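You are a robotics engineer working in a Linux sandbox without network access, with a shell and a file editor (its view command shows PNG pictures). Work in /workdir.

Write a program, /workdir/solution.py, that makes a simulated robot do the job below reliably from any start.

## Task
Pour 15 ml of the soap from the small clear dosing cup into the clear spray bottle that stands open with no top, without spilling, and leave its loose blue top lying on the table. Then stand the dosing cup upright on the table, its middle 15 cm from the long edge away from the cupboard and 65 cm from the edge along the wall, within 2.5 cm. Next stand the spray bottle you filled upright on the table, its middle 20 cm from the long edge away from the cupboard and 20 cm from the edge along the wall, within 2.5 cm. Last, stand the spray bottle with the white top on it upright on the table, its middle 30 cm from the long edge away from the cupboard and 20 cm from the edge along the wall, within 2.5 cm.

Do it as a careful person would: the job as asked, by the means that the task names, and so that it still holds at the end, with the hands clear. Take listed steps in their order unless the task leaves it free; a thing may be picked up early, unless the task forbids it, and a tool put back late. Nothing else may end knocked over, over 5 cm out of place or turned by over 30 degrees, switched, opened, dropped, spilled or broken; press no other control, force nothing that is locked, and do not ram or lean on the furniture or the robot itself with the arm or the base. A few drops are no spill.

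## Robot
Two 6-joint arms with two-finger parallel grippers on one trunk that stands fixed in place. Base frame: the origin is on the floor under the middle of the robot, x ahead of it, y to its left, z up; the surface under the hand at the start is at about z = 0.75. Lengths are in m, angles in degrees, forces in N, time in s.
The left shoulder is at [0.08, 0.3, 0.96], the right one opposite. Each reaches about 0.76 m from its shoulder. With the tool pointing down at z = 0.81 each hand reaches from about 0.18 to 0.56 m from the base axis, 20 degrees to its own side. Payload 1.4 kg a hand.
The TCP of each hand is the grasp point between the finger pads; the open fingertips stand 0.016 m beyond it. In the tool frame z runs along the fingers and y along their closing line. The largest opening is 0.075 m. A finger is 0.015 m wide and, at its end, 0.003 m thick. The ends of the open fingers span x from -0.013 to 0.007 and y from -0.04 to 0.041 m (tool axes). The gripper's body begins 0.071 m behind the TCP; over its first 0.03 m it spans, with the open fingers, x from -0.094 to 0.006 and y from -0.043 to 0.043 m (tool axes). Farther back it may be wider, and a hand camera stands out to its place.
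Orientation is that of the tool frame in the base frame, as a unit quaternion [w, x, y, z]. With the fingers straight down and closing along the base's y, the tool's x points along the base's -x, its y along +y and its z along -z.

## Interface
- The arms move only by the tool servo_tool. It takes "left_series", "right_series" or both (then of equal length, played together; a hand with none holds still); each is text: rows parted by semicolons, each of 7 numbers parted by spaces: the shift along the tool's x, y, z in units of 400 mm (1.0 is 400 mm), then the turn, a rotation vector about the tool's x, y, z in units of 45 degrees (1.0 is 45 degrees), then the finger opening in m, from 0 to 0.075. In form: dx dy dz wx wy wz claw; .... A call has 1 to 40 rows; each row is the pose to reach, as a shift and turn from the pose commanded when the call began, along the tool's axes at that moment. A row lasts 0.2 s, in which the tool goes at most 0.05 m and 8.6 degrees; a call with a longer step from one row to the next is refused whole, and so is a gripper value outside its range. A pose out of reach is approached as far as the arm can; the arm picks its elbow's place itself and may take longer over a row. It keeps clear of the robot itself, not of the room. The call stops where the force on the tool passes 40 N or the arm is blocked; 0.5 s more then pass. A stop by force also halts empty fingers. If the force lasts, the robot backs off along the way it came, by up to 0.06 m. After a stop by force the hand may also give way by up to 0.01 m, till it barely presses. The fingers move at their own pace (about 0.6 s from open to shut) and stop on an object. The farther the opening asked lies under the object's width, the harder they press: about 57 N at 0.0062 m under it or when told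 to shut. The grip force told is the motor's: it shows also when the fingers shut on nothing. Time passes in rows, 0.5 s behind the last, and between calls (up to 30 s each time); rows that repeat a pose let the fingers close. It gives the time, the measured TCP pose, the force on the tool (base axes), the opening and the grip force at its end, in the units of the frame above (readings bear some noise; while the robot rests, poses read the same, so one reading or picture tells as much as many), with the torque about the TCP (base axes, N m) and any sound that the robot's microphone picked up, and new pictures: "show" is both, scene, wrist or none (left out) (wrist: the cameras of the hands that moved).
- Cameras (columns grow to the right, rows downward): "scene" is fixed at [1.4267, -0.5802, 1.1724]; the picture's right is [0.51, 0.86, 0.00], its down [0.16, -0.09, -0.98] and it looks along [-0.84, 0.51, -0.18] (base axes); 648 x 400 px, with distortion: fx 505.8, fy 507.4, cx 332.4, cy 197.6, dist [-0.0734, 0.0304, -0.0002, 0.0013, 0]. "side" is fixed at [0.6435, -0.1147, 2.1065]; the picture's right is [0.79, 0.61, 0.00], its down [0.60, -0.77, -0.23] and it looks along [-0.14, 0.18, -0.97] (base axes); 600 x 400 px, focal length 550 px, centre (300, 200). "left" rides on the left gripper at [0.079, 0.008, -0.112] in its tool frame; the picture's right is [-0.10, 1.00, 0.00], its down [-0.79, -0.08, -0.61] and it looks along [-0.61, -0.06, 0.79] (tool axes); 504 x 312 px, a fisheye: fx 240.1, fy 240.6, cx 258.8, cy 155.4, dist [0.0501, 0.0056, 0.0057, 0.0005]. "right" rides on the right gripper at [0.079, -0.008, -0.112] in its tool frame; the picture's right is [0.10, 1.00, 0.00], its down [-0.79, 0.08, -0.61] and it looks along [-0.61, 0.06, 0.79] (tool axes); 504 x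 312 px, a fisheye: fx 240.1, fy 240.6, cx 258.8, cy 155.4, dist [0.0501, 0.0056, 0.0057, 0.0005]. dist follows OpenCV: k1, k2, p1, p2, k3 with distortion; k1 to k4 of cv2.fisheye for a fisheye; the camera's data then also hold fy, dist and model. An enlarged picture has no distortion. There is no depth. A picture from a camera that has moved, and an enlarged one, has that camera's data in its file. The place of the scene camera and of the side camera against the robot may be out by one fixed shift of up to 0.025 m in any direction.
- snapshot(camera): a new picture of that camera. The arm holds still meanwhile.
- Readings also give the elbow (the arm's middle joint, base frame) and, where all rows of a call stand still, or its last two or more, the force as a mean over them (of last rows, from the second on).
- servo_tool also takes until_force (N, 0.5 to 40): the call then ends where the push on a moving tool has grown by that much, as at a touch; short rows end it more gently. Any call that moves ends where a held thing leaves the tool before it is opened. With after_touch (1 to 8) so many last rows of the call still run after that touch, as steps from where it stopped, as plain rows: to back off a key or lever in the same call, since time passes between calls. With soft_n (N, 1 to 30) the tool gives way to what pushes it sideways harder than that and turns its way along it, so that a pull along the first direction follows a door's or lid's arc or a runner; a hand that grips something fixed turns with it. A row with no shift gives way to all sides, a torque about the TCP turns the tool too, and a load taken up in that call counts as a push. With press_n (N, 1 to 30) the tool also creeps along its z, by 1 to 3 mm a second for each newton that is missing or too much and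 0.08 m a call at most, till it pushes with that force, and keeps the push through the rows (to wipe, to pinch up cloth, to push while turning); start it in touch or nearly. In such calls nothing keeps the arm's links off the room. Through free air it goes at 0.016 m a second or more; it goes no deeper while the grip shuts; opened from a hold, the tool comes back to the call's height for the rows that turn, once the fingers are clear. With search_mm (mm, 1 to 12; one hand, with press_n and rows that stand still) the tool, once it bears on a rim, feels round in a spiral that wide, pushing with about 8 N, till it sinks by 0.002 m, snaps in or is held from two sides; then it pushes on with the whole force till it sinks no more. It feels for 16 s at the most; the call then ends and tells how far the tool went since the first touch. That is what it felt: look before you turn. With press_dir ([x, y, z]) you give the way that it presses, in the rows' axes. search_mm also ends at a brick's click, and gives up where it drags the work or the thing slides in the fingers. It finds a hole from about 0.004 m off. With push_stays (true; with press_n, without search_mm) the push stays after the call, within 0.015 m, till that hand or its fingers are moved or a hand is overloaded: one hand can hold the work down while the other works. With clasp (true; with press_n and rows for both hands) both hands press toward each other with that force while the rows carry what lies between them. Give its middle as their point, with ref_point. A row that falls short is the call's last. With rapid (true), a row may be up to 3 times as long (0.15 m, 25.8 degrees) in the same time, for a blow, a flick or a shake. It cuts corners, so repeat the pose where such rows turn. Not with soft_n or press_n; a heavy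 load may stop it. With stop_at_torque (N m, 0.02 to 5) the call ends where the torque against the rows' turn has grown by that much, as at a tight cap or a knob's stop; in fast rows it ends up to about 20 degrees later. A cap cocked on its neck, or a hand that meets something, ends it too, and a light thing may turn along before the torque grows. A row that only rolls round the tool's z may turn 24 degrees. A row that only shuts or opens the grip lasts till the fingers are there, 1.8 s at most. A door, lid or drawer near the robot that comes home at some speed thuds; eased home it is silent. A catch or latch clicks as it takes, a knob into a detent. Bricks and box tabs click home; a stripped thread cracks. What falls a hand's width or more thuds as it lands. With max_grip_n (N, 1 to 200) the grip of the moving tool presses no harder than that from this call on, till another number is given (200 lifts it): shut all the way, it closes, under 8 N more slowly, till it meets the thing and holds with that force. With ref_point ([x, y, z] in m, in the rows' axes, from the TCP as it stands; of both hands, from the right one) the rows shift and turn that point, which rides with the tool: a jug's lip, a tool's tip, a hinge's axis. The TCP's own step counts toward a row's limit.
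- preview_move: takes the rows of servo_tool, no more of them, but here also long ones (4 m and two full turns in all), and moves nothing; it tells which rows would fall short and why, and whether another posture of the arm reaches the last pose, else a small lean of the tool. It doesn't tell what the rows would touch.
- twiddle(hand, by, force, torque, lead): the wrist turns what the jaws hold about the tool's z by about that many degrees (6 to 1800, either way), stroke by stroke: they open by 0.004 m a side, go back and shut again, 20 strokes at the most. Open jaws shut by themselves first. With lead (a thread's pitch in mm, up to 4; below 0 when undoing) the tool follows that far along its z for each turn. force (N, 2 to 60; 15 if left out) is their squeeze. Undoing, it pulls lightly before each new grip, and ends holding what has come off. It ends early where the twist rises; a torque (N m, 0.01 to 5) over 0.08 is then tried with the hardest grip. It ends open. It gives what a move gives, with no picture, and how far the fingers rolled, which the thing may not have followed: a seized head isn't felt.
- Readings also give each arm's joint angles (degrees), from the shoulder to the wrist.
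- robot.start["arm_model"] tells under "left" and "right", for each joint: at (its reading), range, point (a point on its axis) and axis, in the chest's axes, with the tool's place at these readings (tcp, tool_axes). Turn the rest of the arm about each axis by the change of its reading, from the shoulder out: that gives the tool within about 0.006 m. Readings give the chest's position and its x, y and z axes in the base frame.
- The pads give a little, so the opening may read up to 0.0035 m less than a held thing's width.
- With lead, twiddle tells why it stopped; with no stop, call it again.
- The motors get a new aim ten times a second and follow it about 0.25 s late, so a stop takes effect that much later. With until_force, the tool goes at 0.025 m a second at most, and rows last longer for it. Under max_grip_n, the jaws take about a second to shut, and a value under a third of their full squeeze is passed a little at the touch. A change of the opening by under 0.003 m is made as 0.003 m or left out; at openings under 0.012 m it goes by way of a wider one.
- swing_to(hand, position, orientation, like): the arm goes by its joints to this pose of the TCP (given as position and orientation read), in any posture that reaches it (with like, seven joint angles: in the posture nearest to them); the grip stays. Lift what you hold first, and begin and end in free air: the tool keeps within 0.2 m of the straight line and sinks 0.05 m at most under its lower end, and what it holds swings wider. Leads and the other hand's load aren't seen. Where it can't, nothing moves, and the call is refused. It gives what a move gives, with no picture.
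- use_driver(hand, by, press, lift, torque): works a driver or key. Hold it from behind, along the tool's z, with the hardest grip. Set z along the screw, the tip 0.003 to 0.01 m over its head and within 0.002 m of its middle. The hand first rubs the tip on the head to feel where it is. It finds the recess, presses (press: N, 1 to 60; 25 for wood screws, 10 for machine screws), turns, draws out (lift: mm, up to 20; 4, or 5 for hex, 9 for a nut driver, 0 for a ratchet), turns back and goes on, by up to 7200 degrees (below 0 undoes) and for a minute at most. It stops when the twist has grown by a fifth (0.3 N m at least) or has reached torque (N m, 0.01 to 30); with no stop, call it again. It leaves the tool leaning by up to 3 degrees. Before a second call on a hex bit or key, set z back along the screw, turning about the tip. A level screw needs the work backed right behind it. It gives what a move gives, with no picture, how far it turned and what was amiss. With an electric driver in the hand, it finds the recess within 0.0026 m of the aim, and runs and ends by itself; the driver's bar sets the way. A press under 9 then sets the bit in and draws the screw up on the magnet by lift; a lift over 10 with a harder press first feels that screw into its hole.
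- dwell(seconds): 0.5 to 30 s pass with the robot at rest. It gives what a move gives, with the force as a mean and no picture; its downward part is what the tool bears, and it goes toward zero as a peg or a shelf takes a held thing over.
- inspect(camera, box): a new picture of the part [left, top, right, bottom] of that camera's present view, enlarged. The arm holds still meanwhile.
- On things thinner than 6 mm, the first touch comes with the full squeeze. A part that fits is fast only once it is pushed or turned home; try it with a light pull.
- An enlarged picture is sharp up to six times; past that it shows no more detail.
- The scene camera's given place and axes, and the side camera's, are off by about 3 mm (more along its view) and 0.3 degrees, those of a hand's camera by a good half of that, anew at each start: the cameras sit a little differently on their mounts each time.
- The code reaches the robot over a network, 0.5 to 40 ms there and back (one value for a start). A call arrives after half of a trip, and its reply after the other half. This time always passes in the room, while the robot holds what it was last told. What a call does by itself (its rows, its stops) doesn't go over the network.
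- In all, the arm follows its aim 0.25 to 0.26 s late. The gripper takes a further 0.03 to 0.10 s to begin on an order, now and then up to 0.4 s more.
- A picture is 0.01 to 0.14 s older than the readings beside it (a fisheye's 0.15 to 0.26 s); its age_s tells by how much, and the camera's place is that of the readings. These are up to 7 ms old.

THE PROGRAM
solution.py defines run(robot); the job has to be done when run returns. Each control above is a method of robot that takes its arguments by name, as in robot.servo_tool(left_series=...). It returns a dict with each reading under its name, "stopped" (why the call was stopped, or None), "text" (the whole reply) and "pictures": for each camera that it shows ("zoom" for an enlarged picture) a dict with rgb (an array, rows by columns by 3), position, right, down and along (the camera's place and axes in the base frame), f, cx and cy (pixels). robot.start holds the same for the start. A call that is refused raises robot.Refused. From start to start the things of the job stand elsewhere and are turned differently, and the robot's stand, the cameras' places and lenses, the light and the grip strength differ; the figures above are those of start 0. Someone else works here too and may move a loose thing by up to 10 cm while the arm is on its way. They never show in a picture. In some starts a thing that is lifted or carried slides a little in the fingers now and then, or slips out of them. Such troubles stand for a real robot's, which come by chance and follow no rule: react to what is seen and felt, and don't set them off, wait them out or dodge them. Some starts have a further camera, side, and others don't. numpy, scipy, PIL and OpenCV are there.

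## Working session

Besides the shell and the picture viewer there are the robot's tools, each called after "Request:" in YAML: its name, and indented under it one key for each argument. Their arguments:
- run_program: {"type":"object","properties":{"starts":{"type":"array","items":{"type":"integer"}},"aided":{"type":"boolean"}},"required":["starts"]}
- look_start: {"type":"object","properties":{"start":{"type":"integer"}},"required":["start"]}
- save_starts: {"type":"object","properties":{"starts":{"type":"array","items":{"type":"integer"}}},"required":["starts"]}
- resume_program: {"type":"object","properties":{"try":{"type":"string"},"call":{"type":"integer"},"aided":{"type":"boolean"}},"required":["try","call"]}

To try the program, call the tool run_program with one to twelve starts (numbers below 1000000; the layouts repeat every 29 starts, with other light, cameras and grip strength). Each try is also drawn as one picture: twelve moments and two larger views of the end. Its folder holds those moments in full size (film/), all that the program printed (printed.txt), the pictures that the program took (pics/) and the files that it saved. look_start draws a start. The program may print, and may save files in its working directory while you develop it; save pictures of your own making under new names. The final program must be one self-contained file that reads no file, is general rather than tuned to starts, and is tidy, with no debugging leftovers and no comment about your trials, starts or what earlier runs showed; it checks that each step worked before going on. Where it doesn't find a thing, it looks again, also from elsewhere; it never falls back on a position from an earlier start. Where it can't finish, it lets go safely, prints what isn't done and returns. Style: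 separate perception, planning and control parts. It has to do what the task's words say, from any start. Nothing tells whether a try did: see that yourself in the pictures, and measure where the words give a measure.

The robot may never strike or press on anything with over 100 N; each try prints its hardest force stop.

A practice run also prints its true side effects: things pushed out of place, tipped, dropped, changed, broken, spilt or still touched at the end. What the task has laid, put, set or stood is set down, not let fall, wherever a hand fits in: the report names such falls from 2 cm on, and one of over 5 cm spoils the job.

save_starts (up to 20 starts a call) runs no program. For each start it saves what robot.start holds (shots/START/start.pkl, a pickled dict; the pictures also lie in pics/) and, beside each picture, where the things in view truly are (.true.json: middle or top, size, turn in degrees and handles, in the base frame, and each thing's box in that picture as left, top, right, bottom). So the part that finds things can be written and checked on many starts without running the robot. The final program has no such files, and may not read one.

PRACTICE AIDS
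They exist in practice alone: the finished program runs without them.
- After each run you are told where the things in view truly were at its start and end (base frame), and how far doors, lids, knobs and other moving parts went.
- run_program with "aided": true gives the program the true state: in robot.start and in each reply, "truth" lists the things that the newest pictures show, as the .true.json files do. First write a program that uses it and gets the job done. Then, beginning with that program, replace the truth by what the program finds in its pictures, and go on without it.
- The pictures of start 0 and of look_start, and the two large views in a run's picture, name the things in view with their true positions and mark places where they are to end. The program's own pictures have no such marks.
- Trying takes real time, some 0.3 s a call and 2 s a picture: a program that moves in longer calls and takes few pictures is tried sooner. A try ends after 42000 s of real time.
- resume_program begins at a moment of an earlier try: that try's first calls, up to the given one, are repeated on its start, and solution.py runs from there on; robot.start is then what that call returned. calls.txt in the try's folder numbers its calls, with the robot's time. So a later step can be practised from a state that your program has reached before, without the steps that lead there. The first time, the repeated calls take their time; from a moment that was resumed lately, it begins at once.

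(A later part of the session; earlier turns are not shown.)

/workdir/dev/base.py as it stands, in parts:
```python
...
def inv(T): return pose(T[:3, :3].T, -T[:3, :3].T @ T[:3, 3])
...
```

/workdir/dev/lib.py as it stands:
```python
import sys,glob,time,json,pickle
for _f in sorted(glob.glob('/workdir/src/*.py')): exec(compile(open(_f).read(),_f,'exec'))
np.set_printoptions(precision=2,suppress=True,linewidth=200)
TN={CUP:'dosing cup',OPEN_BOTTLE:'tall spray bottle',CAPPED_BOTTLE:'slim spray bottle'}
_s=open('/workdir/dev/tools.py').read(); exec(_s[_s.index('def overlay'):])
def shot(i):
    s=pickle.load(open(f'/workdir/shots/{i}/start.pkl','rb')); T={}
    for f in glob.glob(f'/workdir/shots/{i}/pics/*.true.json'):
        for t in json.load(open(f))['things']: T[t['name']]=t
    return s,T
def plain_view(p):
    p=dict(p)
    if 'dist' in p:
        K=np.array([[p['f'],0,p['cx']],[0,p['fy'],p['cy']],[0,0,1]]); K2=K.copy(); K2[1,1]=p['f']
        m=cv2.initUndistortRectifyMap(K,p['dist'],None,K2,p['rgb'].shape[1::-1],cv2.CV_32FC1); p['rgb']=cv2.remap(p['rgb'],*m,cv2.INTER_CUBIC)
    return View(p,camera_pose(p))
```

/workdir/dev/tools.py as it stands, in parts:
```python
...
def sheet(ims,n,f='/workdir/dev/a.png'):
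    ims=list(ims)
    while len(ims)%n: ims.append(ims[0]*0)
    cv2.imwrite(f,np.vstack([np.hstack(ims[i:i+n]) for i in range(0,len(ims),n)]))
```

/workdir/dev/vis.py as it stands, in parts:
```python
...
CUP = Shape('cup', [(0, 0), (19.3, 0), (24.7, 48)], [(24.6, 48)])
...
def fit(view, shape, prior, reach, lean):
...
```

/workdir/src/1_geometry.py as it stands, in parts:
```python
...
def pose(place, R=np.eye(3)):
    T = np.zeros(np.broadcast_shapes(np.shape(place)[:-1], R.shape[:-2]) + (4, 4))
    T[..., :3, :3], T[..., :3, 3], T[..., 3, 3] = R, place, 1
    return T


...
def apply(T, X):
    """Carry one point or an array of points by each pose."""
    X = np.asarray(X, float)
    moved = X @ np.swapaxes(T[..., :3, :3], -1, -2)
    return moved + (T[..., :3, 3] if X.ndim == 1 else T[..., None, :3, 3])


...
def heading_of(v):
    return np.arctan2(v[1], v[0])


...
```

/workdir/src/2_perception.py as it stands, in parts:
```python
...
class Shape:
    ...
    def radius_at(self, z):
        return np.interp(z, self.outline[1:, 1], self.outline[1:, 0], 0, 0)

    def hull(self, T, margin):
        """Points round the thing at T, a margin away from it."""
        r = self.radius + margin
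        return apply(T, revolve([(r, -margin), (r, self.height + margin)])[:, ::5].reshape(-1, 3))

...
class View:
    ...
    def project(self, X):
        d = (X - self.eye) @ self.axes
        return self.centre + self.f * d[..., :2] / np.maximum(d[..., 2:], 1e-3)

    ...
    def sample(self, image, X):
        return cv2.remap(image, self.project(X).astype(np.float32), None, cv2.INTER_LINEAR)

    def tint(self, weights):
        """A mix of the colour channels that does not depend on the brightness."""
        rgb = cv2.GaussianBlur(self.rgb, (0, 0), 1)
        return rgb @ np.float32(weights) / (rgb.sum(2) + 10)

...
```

```bash
cd /workdir && cat dev/tools.py dev/e4.py; python3 -c "
import pickle
s=pickle.load(open('shots/0/start.pkl','rb'))
print({k:v for k,v in s.items() if k not in ('pictures','text')})
for k,p in s['pictures'].items(): print(k,{a:(b if a!='rgb' else b.shape) for a,b in p.items()})
"; cat shots/0/pics/*side*.true.json | head -c 3500
```

```text
import sys,glob,time,json; sys.path.insert(0,'/workdir/dev')
from base import *
exec(open('/workdir/dev/vis.py').read())
np.set_printoptions(precision=2,suppress=True,linewidth=200)
TN=dict(cup='dosing cup',bot='tall spray bottle',slim='slim spray bottle')
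SH=dict(cup=CUP,bot=TALL,slim=SLIM)
def overlay(view,items,size=(330,400),text='',gain=1.6,margin=1.15,X0=None):
    X=np.vstack([s.contour(T,view.eye)[0] for s,T in items]); uv=view.project(X)
    b=uv if X0 is None else view.project(X0)
    c=(b.min(0)+b.max(0))/2; k=min(size/(np.ptp(b,axis=0)*margin))
    M=np.array([[k,0,size[0]/2-k*c[0]],[0,k,size[1]/2-k*c[1]]])
    im=cv2.warpAffine((255*(view.rgb[:,:,::-1]/255.)**0.7).astype(np.uint8),M,size,flags=cv2.INTER_CUBIC)
    for p in uv@M[:,:2].T+M[:,2]: cv2.circle(im,tuple((p*16).astype(int)),10,(0,0,255),-1,cv2.LINE_AA,4)
    cv2.putText(im,text,(3,14),0,0.45,(0,255,255)); return im
def sheet(ims,n,f='/workdir/dev/a.png'):
    ims=list(ims)
    while len(ims)%n: ims.append(ims[0]*0)
    cv2.imwrite(f,np.vstack([np.hstack(ims[i:i+n]) for i in range(0,len(ims),n)]))
def run(robot):
    g=Rig(robot); a=g.arms['right']; l=g.arms['left']; bot=g.c('tall spray bottle')
    H=grab_cup(g)
    rad=np.arctan2(bot[1]+0.3,bot[0]-0.06)
    h=np.radians(0); go(l,pose(l.T[:3,:3],[0.3,0.15,0.9])); go(l,pose(tool_axes(h,np.radians(25)),bot+[-0.11*np.cos(h),-0.11*np.sin(h),0.075]))
    ph=rad+np.radians(90); pv=np.array([np.cos(ph),np.sin(ph),0]); lip=np.array([0.0247,0,0.048]); mouth=np.array([bot[0],bot[1],0.8555])
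    def cup_at(tilt,up,ph=ph,az=0):
        Rc=rot(UP*ph)@rot([0,np.radians(tilt),0]); return pose(Rc,mouth+UP*up+rot(UP*ph)[:,0]*0.006-Rc@lip)@pose(rot(UP*az))
    def truec(r): 
        t=[t for t in r['truth'] if t['name']=='dosing cup'][0]; return np.array(t['centre']),t['tilt'],t['yaw']
    go(a,cup_at(0,0.08)@inv(H)); off=np.zeros(3)
    for tilt in [25,40,44,47]:
        C=cup_at(tilt,0.016 if tilt>30 else 0.05); G=pose(None,off)@C@inv(H); e=go(a,G,turn=3,n=2)
        g.look('t%d'%tilt,'left',mouth,0.06); c=g.c('dosing cup'); print(tilt,e,g.truth['dosing cup']['tilt'],(c-apply(C,CUP.middle))*1e3)
        off=apply(a.T@H,CUP.middle)-c
    dt=g.truth['dosing cup']['tilt']-47; last=47
    for tilt,rate in [(57,2),(61,0.3),(65,0.3),(69,0.3),(73,0.3),(78,0.3),(82,0.3)]:
        tilt-=dt; n=int(np.ceil(abs(tilt-last)/rate))
        e=glide(a,[pose(None,off)@cup_at(t,0.016)@inv(H) for t in np.linspace(last,tilt,n+1)[1:]]); last=tilt
        print(tilt+dt,e,truec(a.r)[1],(truec(a.r)[0]-apply(cup_at(tilt,0.016),CUP.middle))*1e3)
        for k in range(2):
            g.look('p%d_%d'%(tilt+dt,k),'left',mouth+[0,0,.01],0.04); robot.dwell(seconds=[2.0,0.5][k])
        off=apply(a.T@H,CUP.middle)-g.c('dosing cup')
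    g.look('end','scene',bot,0.09)
    go(a,cup_at(60,0.06)@inv(H)); g.look('x','scene',mouth,0.2)
    rec=[]
    for dph,az in [(90,0),(90,-30),(60,-40),(90,-50),(-60,40),(-90,30),(-90,0)]:
        for tilt in [20,30,40,45,50,55,60,65,70,75,70,65,60,50]:
            G=cup_at(tilt,0.06 if tilt<40 else 0.04,rad+np.radians(dph),np.radians(az))@inv(H); q=a.kin.ik(G)
            if q is None or (q<a.kin.range[:,0]+.03).any() or (q>a.kin.range[:,1]-.03).any() or q[2]<0.65: continue
            q0=a.kin.ik(a.T); n=int(np.degrees(np.abs(q-q0).sum())/6)+2
            e=glide(a,[a.kin.fk(q0+(q-q0)*k/n) for k in range(1,n+1)])
            rec.append((dph,az,tilt,a.T,a.kin.ik(a.T),truec(a.r),e))
    pickle.dump((g.out,rec,H,a.log),open('e4.pkl','wb'))
{'stopped': None, 'time': 0.0, 'left_position': [0.3966, 0.2987, 0.8853], 'left_orientation': [0.0, 0.003, 1.0, -0.004], 'left_force': [-0.9, 0.7, 0.7], 'left_ft_torque': [-0.03, 0.0, 0.05], 'left_gripper_width': 0.075, 'left_finger_force': 0.0, 'left_joint angles': [0.0, 26.7, 0.0, 93.2, 60.1, 89.5, -0.4], 'left_elbow': [0.1979, 0.3, 1.1961], 'right_position': [0.3966, -0.3006, 0.8846], 'right_orientation': [0.0, 0.0, 1.0, 0.004], 'right_force': [-0.3, -0.7, -0.7], 'right_ft_torque': [0.03, -0.01, -0.01], 'right_gripper_width': 0.075, 'right_finger_force': 0.0, 'right_joint angles': [-0.3, 26.7, 0.0, 93.4, 59.9, 89.6, -0.3], 'right_elbow': [0.1991, -0.301, 1.1962], 'chest position': [0.0, 0.0001, 0.96], 'chest axes': [[1.0, 0.0, 0.0], [0.0, 1.0, 0.0], [0.0, 0.0, 1.0]], 'arm_model': {'left': {'at': [0.01, 26.67, 0.0, 93.23, 60.15, 89.49, -0.36], 'range': [[-148.0, 173.0], [-88.0, 118.0], [0.0, 0.0], [2.0, 175.0], [-88.0, 88.0], [2.0, 178.0], [-118.0, 118.0]], 'point': [[0.06, 0.3, -0.0409], [0.08, 0.3, 0.0], [0.08, 0.3, 0.0], [0.1985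, 0.2999, 0.2359], [0.4408, 0.2999, 0.1658], [0.4802, 0.2999, 0.0918], [0.4407, 0.2996, 0.0565]], 'axis': [[0.0, 0.0, -1.0], [0.0002, 1.0, 0.0], [0.0, 0.0, 0.0], [0.0002, 1.0, 0.0], [0.0002, 1.0, 0.0], [1.0, -0.0002, -0.0008], [0.0008, 0.0088, 1.0]], 'slides': [False, False, False, False, False, False, False], 'tcp': [0.3966, 0.2987, -0.0745], 'tool_axes': [[-1.0, 0.0066, 0.0007], [0.0066, 0.9999, -0.0088], [-0.0008, -0.0088, -1.0]]}, 'right': {'at': [-0.26, 26.7, 0.0, 93.41, 59.91, 89.57, -0.31], 'range': [[-148.0, 173.0], [-88.0, 118.0], [0.0, 0.0], [2.0, 175.0], [-88.0, 88.0], [2.0, 178.0], [-118.0, 118.0]], 'point': [[0.06, -0.3, -0.0409], [0.08, -0.3001, 0.0], [0.08, -0.3001, 0.0], [0.1986, -0.3006, 0.2359], [0.4406, -0.3017, 0.1649], [0.4801, -0.3019, 0.0909], [0.4406, -0.3015, 0.0556]], 'axis': [[0.0, 0.0, 1.0], [0.0046, 1.0, 0.0], [0.0, 0.0, 0.0], [0.0046, 1.0, 0.0], [0.0046, 1.0, 0.0], [-1.0, 0.0046, 0.0003], [-0.0002, 0.0075, -1.0]], 'slides': [False, False, False, False, False, False, False], 'tcp': [0.3966, -0.3005, -0.0754], 'tool_axes': [[-1.0, -0.0008, 0.0002], [-0.0008, 1.0, 0.0075], [-0.0002, 0.0075, -1.0]]}}}
scene {'position': array([ 1.4267, -0.5802,  1.1724]), 'right': array([0.5138, 0.8579, 0.    ]), 'down': array([ 0.1584, -0.0948, -0.9828]), 'along': array([-0.8432,  0.505 , -0.1846]), 'f': 505.8, 'cx': 332.4, 'cy': 197.6, 'fy': 507.4, 'dist': array([-0.0734,  0.0304, -0.0002,  0.0013,  0.    ]), 'model': 'radial', 'age_s': 0.112, 'rgb': (400, 648, 3)}
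right {'position': array([ 0.3187, -0.3088,  0.9964]), 'right': array([-0.0989,  0.995 ,  0.0074]), 'down': array([0.7877, 0.0737, 0.6117]), 'along': array([ 0.6082,  0.0663, -0.791 ]), 'f': 240.1, 'cx': 258.8, 'cy': 155.4, 'fy': 240.6, 'dist': array([0.0501, 0.0056, 0.0057, 0.0005]), 'model': 'fisheye', 'age_s': 0.203, 'rgb': (312, 504, 3)}
left {'position': array([0.3167, 0.3072, 0.9973]), 'right': array([ 0.1033,  0.9946, -0.0092]), 'down': array([ 0.7878, -0.0762,  0.6113]), 'along': array([ 0.6073, -0.0704, -0.7914]), 'f': 240.1, 'cx': 258.8, 'cy': 155.4, 'fy': 240.6, 'dist': array([0.0501, 0.0056, 0.0057, 0.0005]), 'model': 'fisheye', 'age_s': 0.195, 'rgb': (312, 504, 3)}
side {'position': array([ 0.6435, -0.1147,  2.1065]), 'right': array([0.7896, 0.6136, 0.    ]), 'down': array([ 0.5968, -0.7681, -0.232 ]), 'along': array([-0.1423,  0.1832, -0.9727]), 'f': 549.5, 'cx': 300.0, 'cy': 200.0, 'age_s': 0.077, 'rgb': (400, 600, 3)}
{"time_s": 0.0, "things": [{"name": "dosing cup", "centre": [0.666, -0.089, 0.774], "size": [0.049, 0.049, 0.048], "yaw": 141.0, "tilt": 0, "foot_top_z": [0.75, 0.798], "box": [307, 324, 328, 345]}, {"name": "tall spray bottle", "centre": [0.491, 0.129, 0.803], "size": [0.04, 0.04, 0.106], "yaw": 5.0, "tilt": 0, "foot_top_z": [0.75, 0.855], "box": [306, 205, 323, 227]}, {"name": "table top", "top": [0.75, -0.125, 0.75], "size": [0.89, 1.21], "yaw": 0.0}, {"name": "slim spray bottle", "centre": [0.55, 0.17, 0.795], "size": [0.033, 0.033, 0.09], "yaw": 0.0, "tilt": 0, "foot_top_z": [0.75, 0.84], "box": [336, 210, 351, 228]}, {"name": "white spray button", "centre": [0.55, 0.17, 0.859], "handles": [[0.55, 0.17, 0.864]], "moves": "slides", "axis": [0.0, 0.0, -1.0], "now": -0.0, "shut_open": [0.0, 0.005]}, {"name": "spray hood", "centre": [0.55,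 0.17, 0.856], "size": [0.021, 0.021, 0.024], "yaw": 0.0, "tilt": 0, "foot_top_z": [0.844, 0.867], "box": [341, 207, 350, 217]}, {"name": "spray top", "centre": [0.55, 0.17, 0.803], "size": [0.024, 0.024, 0.093], "yaw": 0.0, "tilt": 0, "foot_top_z": [0.756, 0.85], "box": [340, 211, 350, 220]}, {"name": "jar lid", "centre": [0.64, -0.3, 0.779], "size": [0.045, 0.044, 0.012], "yaw": 0.0, "tilt": 0, "foot_top_z": [0.773, 0.785], "box": [242, 392, 261, 400]}, {"name": "travel jar", "centre": [0.64, -0.3, 0.766], "size": [0.043, 0.043, 0.032], "yaw": 0.0, "tilt": 0, "foot_top_z": [0.75, 0.782]}, {"name": "bottle cap", "centre": [0.65, -0.43, 0.831], "size": [0.024, 0.024, 0.016], "yaw": -85.0, "tilt": 0, "foot_top_z": [0.823, 0.839]}, {"name": "medium travel bottle", "centre": [0.65, -0.43, 0.793], "size": [0.036, 0.036, 0.086], "yaw": -85.0, "tilt": 0, "foot_top_z": [0.75, 0.836]}, {"name": "spray top", "centre": [0.7, 0.182, 0.762], "size": [0.024, 0.024, 0.108], "yaw": 0.0, "tilt": 90, "foot_top_z": [0.75, 0.774], "box": [379, 237, 409, 273]}, {"name": "bottle cap", "centre": [0.74, -0.435, 0.831], "size": [0.024, 0.024, 0.016], "yaw": -95.0, "tilt": 0, "foot_top_z": [0.823, 0.839]}, {"name": "blue spray button", "centre": [0.7, 0.119, 0.762], "handles": [[0.7, 0.114, 0.762]], "moves": "slides", "axis": [0.0, 1.0, 0.0], "now": -0.0, "shut_open": [0.0, 0.005], "box": [376, 269, 384, 277]}, {"name": "medium travel bottle", "centre": [0.74, -0.435, 0.793], "size": [0.036, 0.036, 0.086], "yaw": -95.0, "tilt": 0, "foot_top_z": [0.75, 0.836]}, {"name": "sponge", "centre": [0.77, -0.3, 0.766], "corners": [[0.753, -0.249, 0.753], [0.729, -0.336, 0.753], [0.787, -0.351, 0.753], [0.811, -0.264, 0.779]], "top_z": 0.782}]}
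```

View /workdir/start0/pics/000_scene.png

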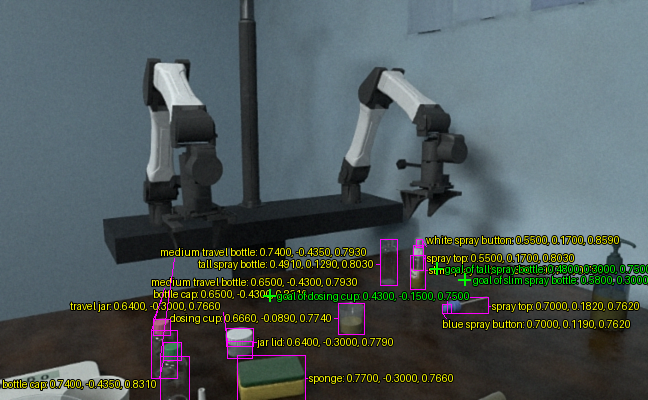

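View /workdir/dev/m_side.png

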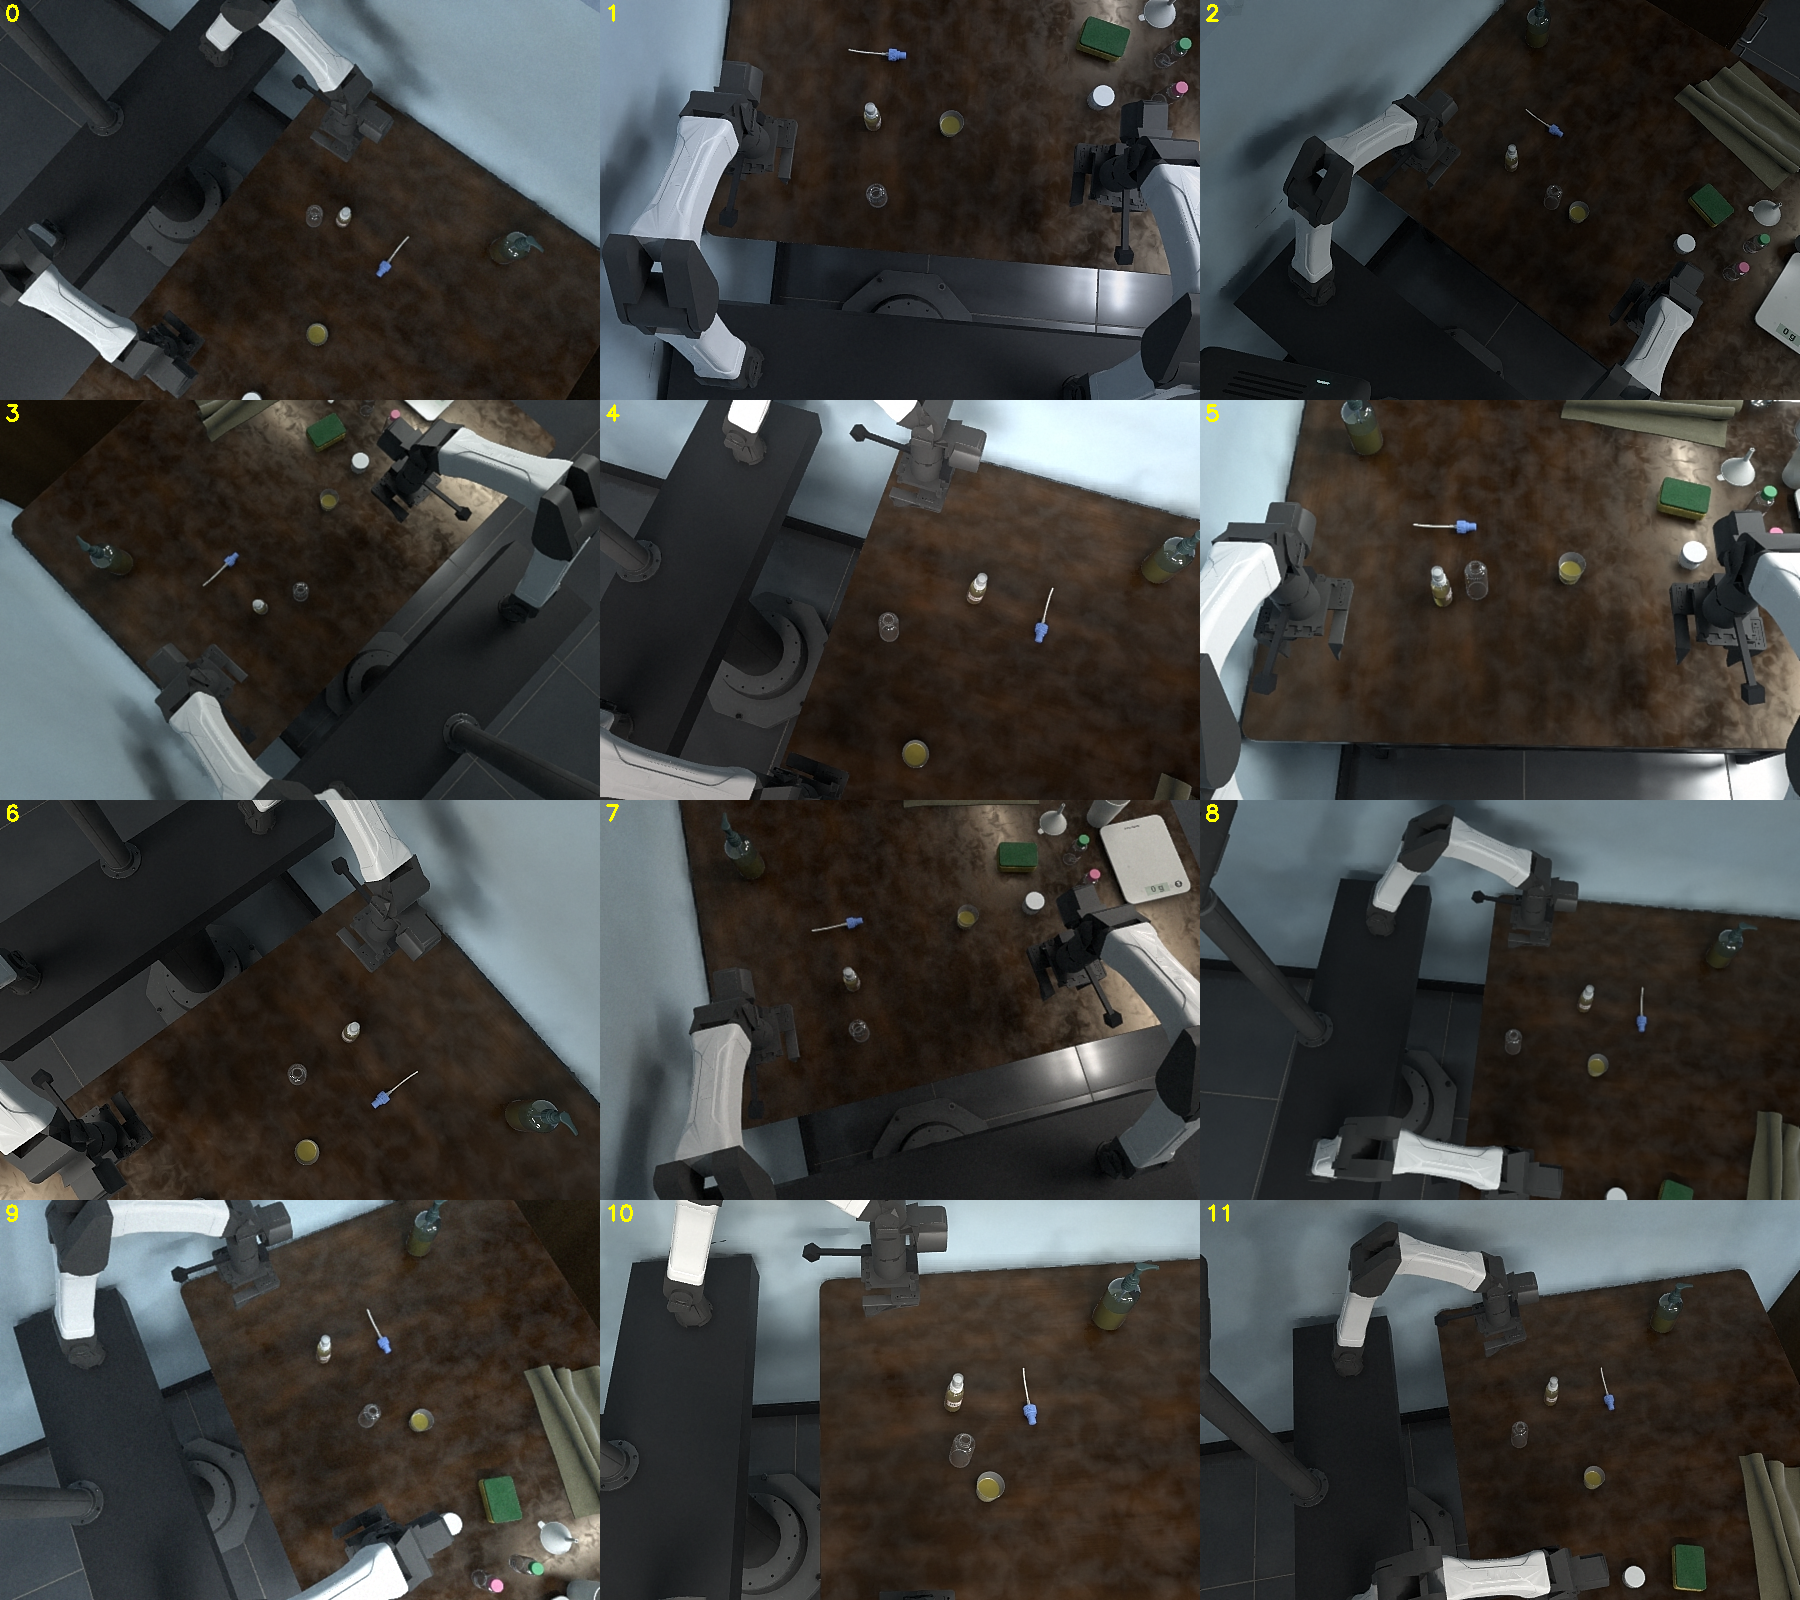

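View /workdir/dev/m_scene.png

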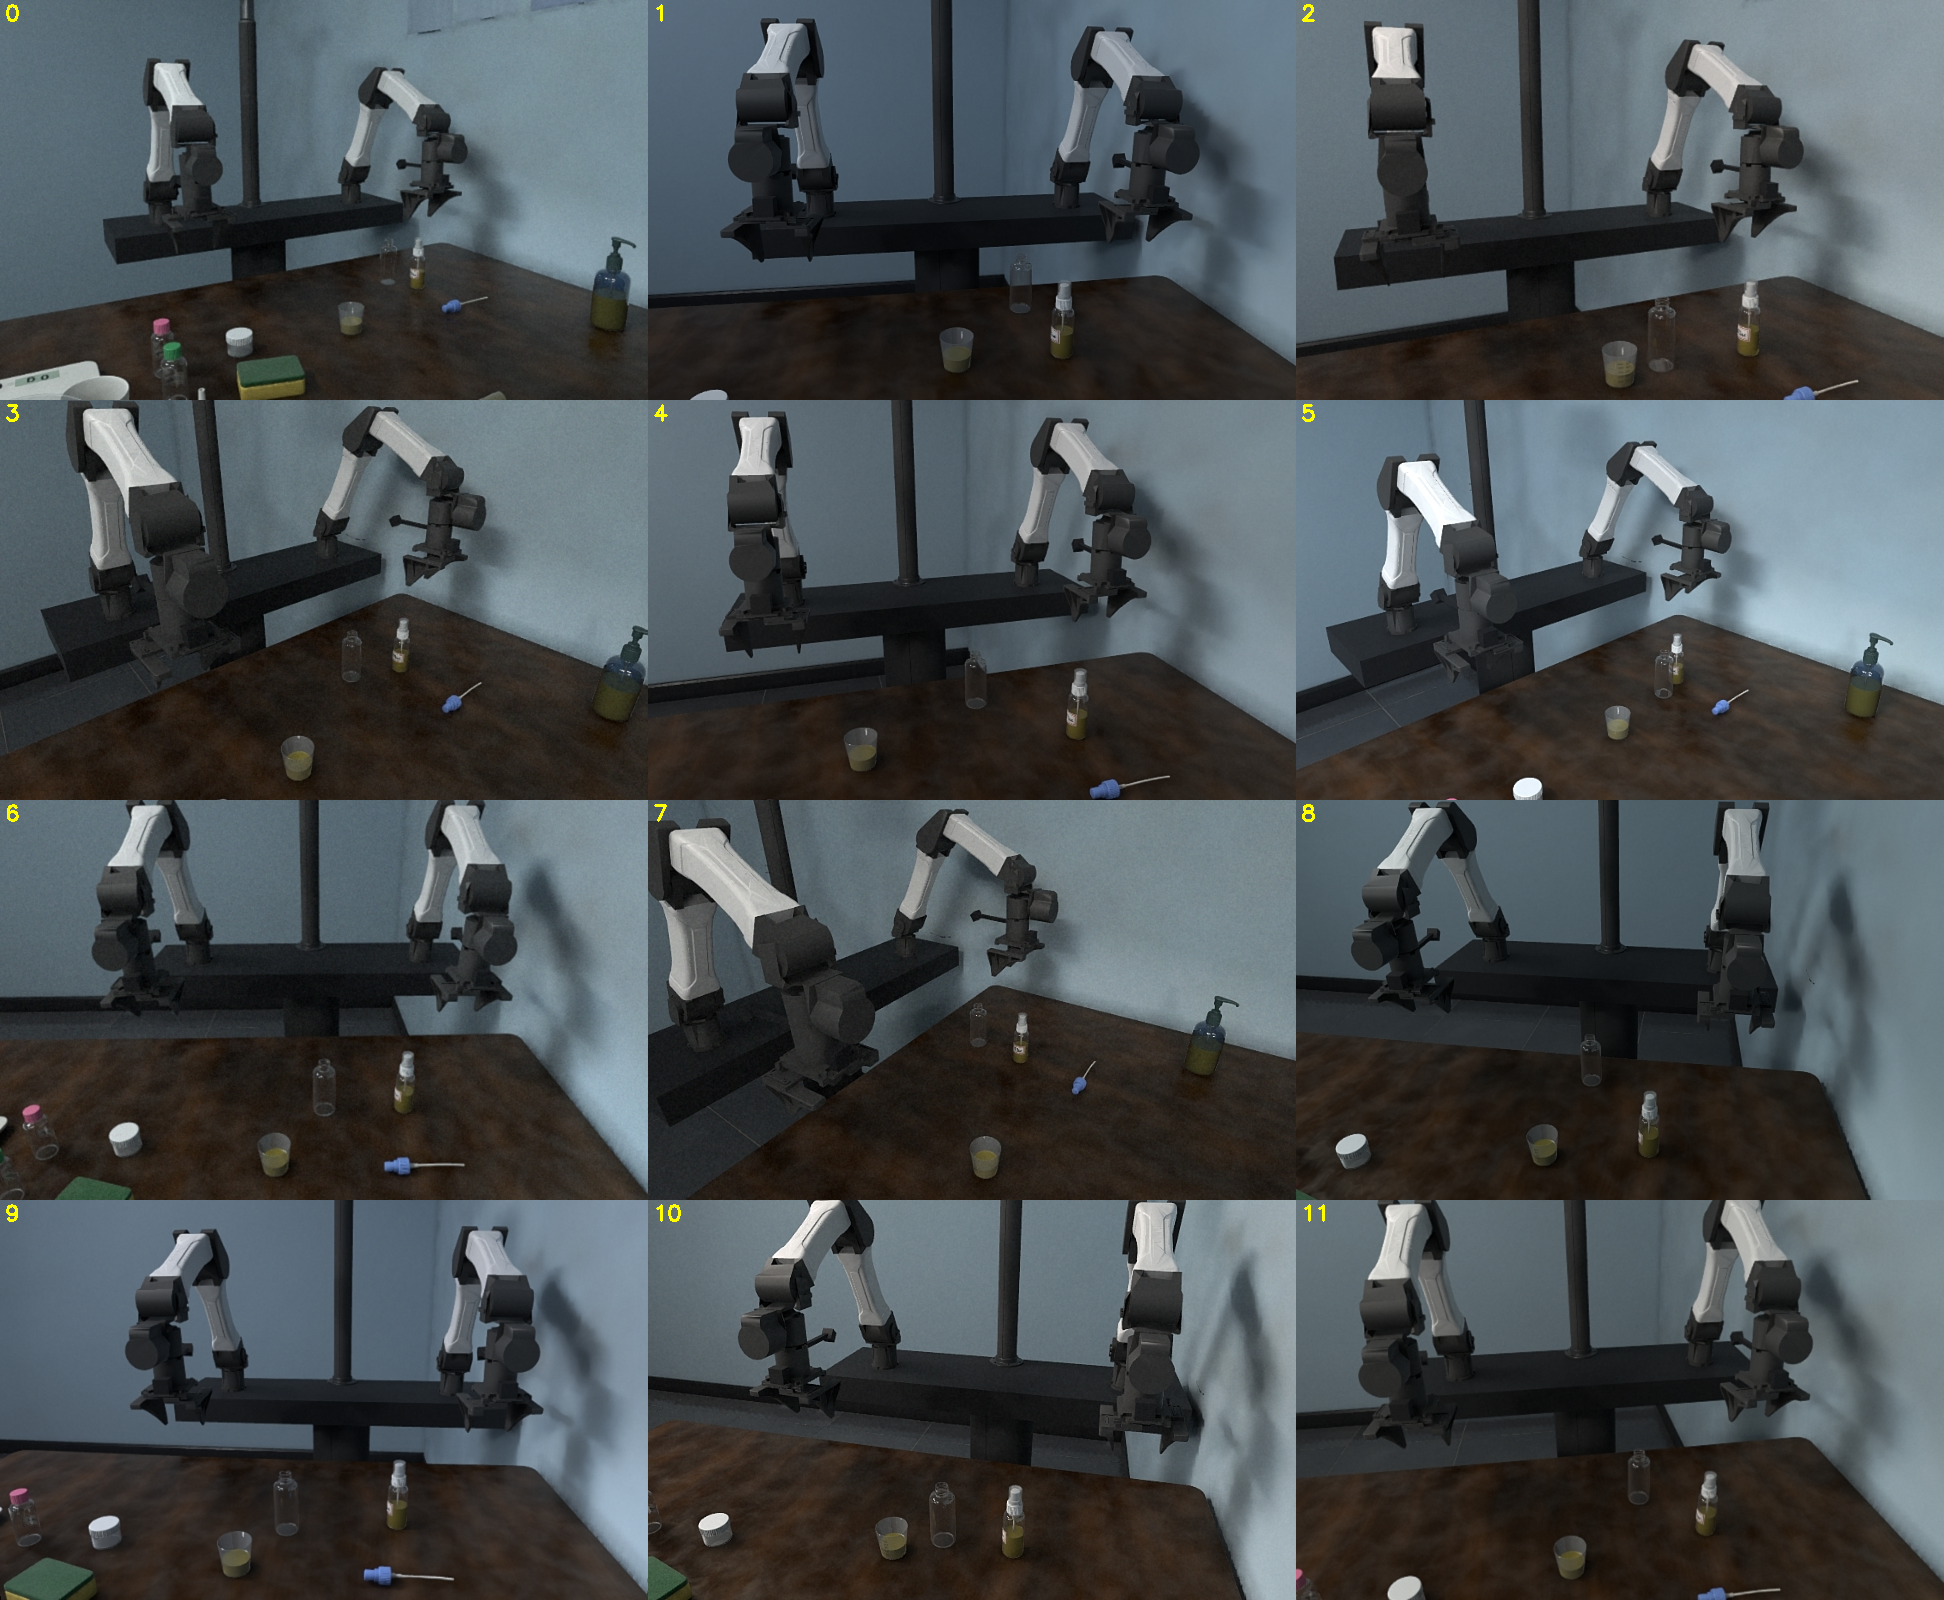

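```bash
cd /workdir/dev && cat > t_tint.py <<'E'
from lib import *
ims=[]
for i in (0,2,8,10,14,20):
    s,T=shot(i)
    for cam in ('scene','side'):
        v=plain_view(s['pictures'][cam]); t=v.tint([1,0,-1])
        im=cv2.applyColorMap(np.clip(128+t*500,0,255).astype(np.uint8),cv2.COLORMAP_JET)
        tt=np.array(T['table top']['top'])+[-0.47,0.625,0]
        P=v.project(np.array([tt+[0,-.7,0],tt,tt+[.6,0,0]])); cv2.polylines(im,[P.astype(np.int32)],False,(255,255,255))
        ims.append(cv2.resize(im,(400,260)))
sheet(ims,4)
E
python3 t_tint.py
```

```text
(no output)
```

View /workdir/dev/a.png

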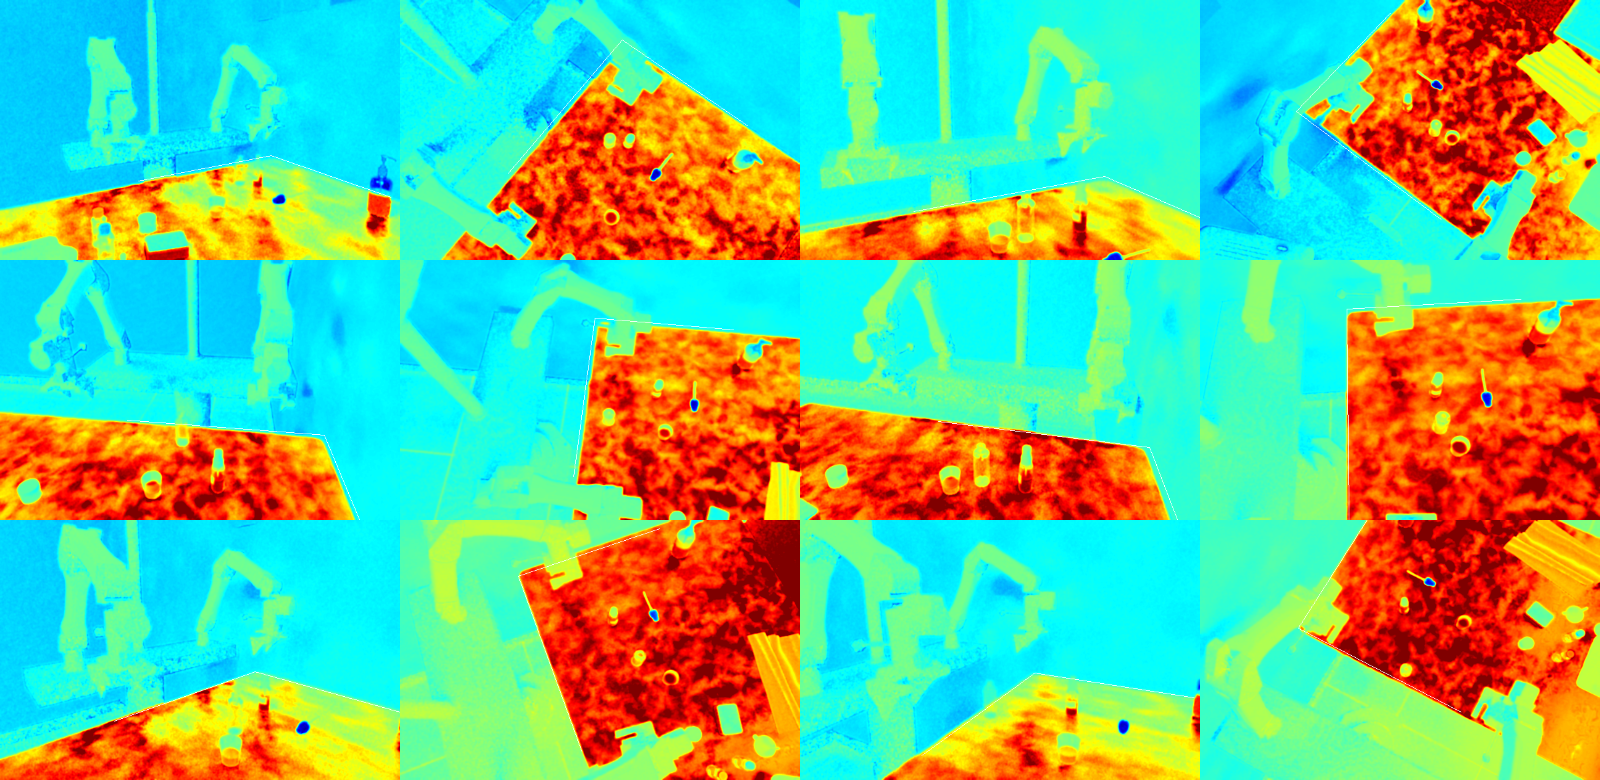

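```bash
cd /workdir/dev && df -h /workdir | tail -1 && cat > t_lvl.py <<'E'
from lib import *
ims=[]
def crop(v,sh,T,txt):
    X=sh.hull(T,0.003); b=v.project(X); size=(260,330)
    c=(b.min(0)+b.max(0))/2; k=min(size/np.ptp(b,axis=0))
    M=np.array([[k,0,size[0]/2-k*c[0]],[0,k,size[1]/2-k*c[1]]])
    a=cv2.warpAffine((255*(v.rgb[:,:,::-1]/255.)**0.7).astype(np.uint8),M,size,flags=cv2.INTER_CUBIC)
    t=cv2.warpAffine(v.tint([-1,2,-1]),M,size); cv2.putText(a,txt,(3,14),0,.45,(0,255,255))
    return np.vstack([a,cv2.applyColorMap(np.clip(80+t*900,0,255).astype(np.uint8),cv2.COLORMAP_JET)])
for f,sel in (('009_start24/e4.pkl',lambda o:o['tag']=='end'),('008_start24/e4.pkl',lambda o:o['tag']=='end')):
    try: out=pickle.load(open('../runs/'+f,'rb'))[0]
    except Exception as e: print(e); continue
    for o in out:
        if sel(o):
            v=plain_view(o['pic']); c=np.array(o['truth']['tall spray bottle']['centre'])
            F=fit(v,OPEN_BOTTLE,pose(c-OPEN_BOTTLE.middle),0.03,0.005); ims.append(crop(v,OPEN_BOTTLE,F.pose,'%.2f'%F.score))
for s in (3,12):
    out=pickle.load(open(f'../runs/006_start{s}/e3.pkl','rb'))
    out=out[0] if isinstance(out,tuple) else out
    print([(o['tag'],o['cam']) for o in out]) if s==3 else 0
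    n=0
    for o in out:
        if 'cup' in o['tag'] and o['cam']!='side' and n<2:
            n+=1; v=plain_view(o['pic']); c=np.array(o['truth']['dosing cup']['centre'])
            F=fit(v,CUP,pose(c-CUP.middle),0.04,0.005 if o['cam']=='scene' else .07); ims.append(crop(v,CUP,F.pose,'%.2f'%F.score))
sheet(ims,len(ims))
E
python3 t_lvl.py
```

```text
/dev/vda        252G  1.8G   80G   3% /
[Errno 2] No such file or directory: '../runs/009_start24/e4.pkl'
[Errno 2] No such file or directory: '../runs/008_start24/e4.pkl'
[('cup', 'scene'), ('cup', 'side'), ('bot', 'scene'), ('bot', 'side'), ('slim', 'scene'), ('slim', 'side'), ('cup', 'right'), ('cup', 'right'), ('bot', 'left'), ('bot', 'left'), ('slim', 'left'), ('slim', 'left')]
```

View /workdir/dev/a.png

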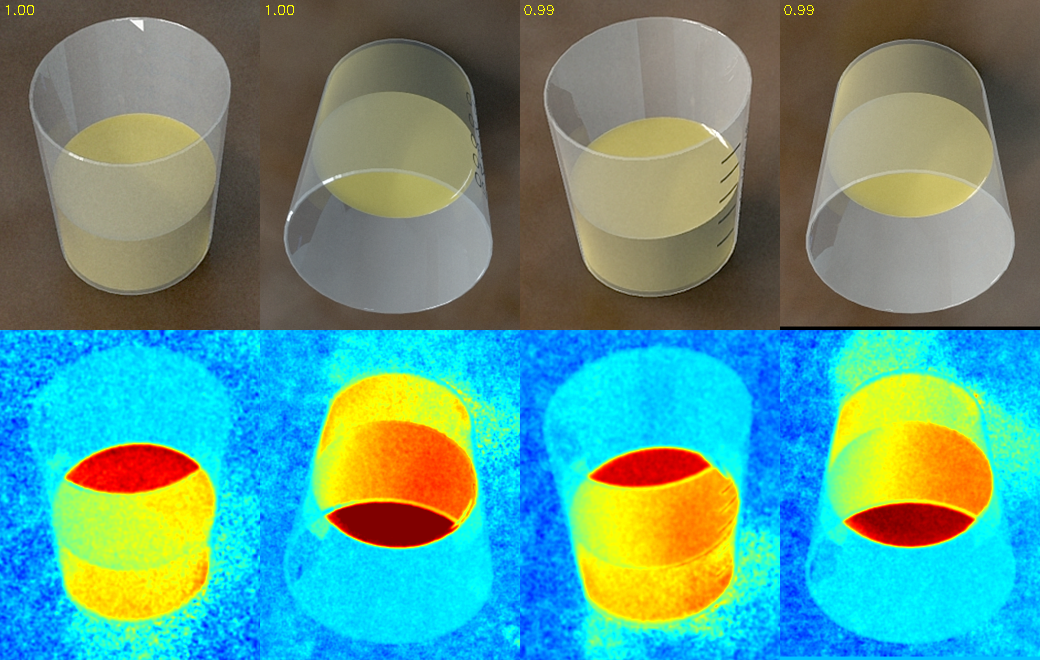

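```bash
cd /workdir/dev && cat > t_marks.py <<'E'
from lib import *
from scipy.signal import find_peaks
for s in (3,4,8,12,24,35):
    out=pickle.load(open(f'../runs/006_start{s}/e3.pkl','rb')); out=out[0] if isinstance(out,tuple) else out
    for o in out:
        if o['tag']=='cup' and o['cam']!='side':
            v=plain_view(o['pic']); c=np.array(o['truth']['dosing cup']['centre'])
            F=fit(v,CUP,pose(c-CUP.middle),0.04,0.005 if o['cam']=='scene' else .07); T=F.pose
            h=np.arange(0.0005,0.046,0.0001); away=heading_of(-apply(inv(T),v.eye))
            def ring(a,dr): 
                r=(CUP.radius_at(h)+dr)[:,None]; return apply(T,np.stack([r*np.cos(a),r*np.sin(a),h[:,None]+0*a],-1))
            g=v.sample(v.rgb.sum(2),ring(away+np.pi+np.linspace(-75,75,76)*DEG,0))
            g=cv2.blur(g,(7,3)); d=cv2.morphologyEx(g,cv2.MORPH_BLACKHAT,np.ones((21,1))); j=(d**2).sum(0).argmax()
            pk,pr=find_peaks(d[:,j],height=d[:,j].max()*.4,distance=25)
            p=np.median(v.sample(v.tint([-1,2,-1]),ring(away+np.linspace(-50,50,45)*DEG,-0.0008)),1)
            st=np.convolve(p,[-1]*10+[1]*10,'valid')/10; k=st.argmax()
            print(s,o['cam'],'marks',h[pk]*1e3,int(d[:,j].max()),'level %.1f step %.3f'%(h[k+10]*1e3,st[k]))
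for t,f in((.6,.6),(.8,.8),(.8,1.2),(1,1),(.7,1.5)):
    z=np.arange(f,48,.01); V=np.cumsum(np.pi*(19.3+5.4*z/48-t)**2*.01)/1e3; print(t,f,np.interp([10,20,30,40,50],V,z),V[-1])
E
python3 t_marks.py
```

```text
3 scene marks [] 114 level 19.2 step 0.091
3 right marks [35.7] 100 level 19.3 step 0.116
3 right marks [29.6 39. ] 92 level 19.5 step 0.098
4 scene marks [ 9.2 17.  24.1 30.9 37.1] 108 level 19.4 step 0.047
4 right marks [] 110 level 19.2 step 0.105
4 right marks [] 113 level 19.4 step 0.079
8 scene marks [ 9.4 17.2 24.2 31.  37.2] 208 level 19.3 step 0.090
8 right marks [] 231 level 19.6 step 0.081
12 scene marks [ 9.4 17.1 24.2 30.9 37.2] 271 level 19.4 step 0.085
12 right marks [] 153 level 19.4 step 0.102
12 right marks [] 140 level 19.4 step 0.074
24 scene marks [ 9.7 17.6 24.7 31.4 37.8] 272 level 19.4 step 0.054
24 right marks [] 131 level 19.4 step 0.099
24 right marks [] 138 level 19.6 step 0.073
35 scene marks [] 111 level 19.5 step 0.045
35 right marks [] 109 level 19.5 step 0.077
0.6 0.6 [ 9.18 17.   24.2  30.9  37.17] 68.76005347000817
0.8 0.8 [ 9.53 17.47 24.77 31.55 37.89] 67.27248718907889
0.8 1.2 [ 9.89 17.8  25.08 31.84 38.16] 66.83718259920083
1 1 [ 9.89 17.95 25.35 32.21 38.62] 65.80560202849273
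0.7 1.5 [10.08 17.9  25.1  31.8  38.07] 67.13262736700497
```

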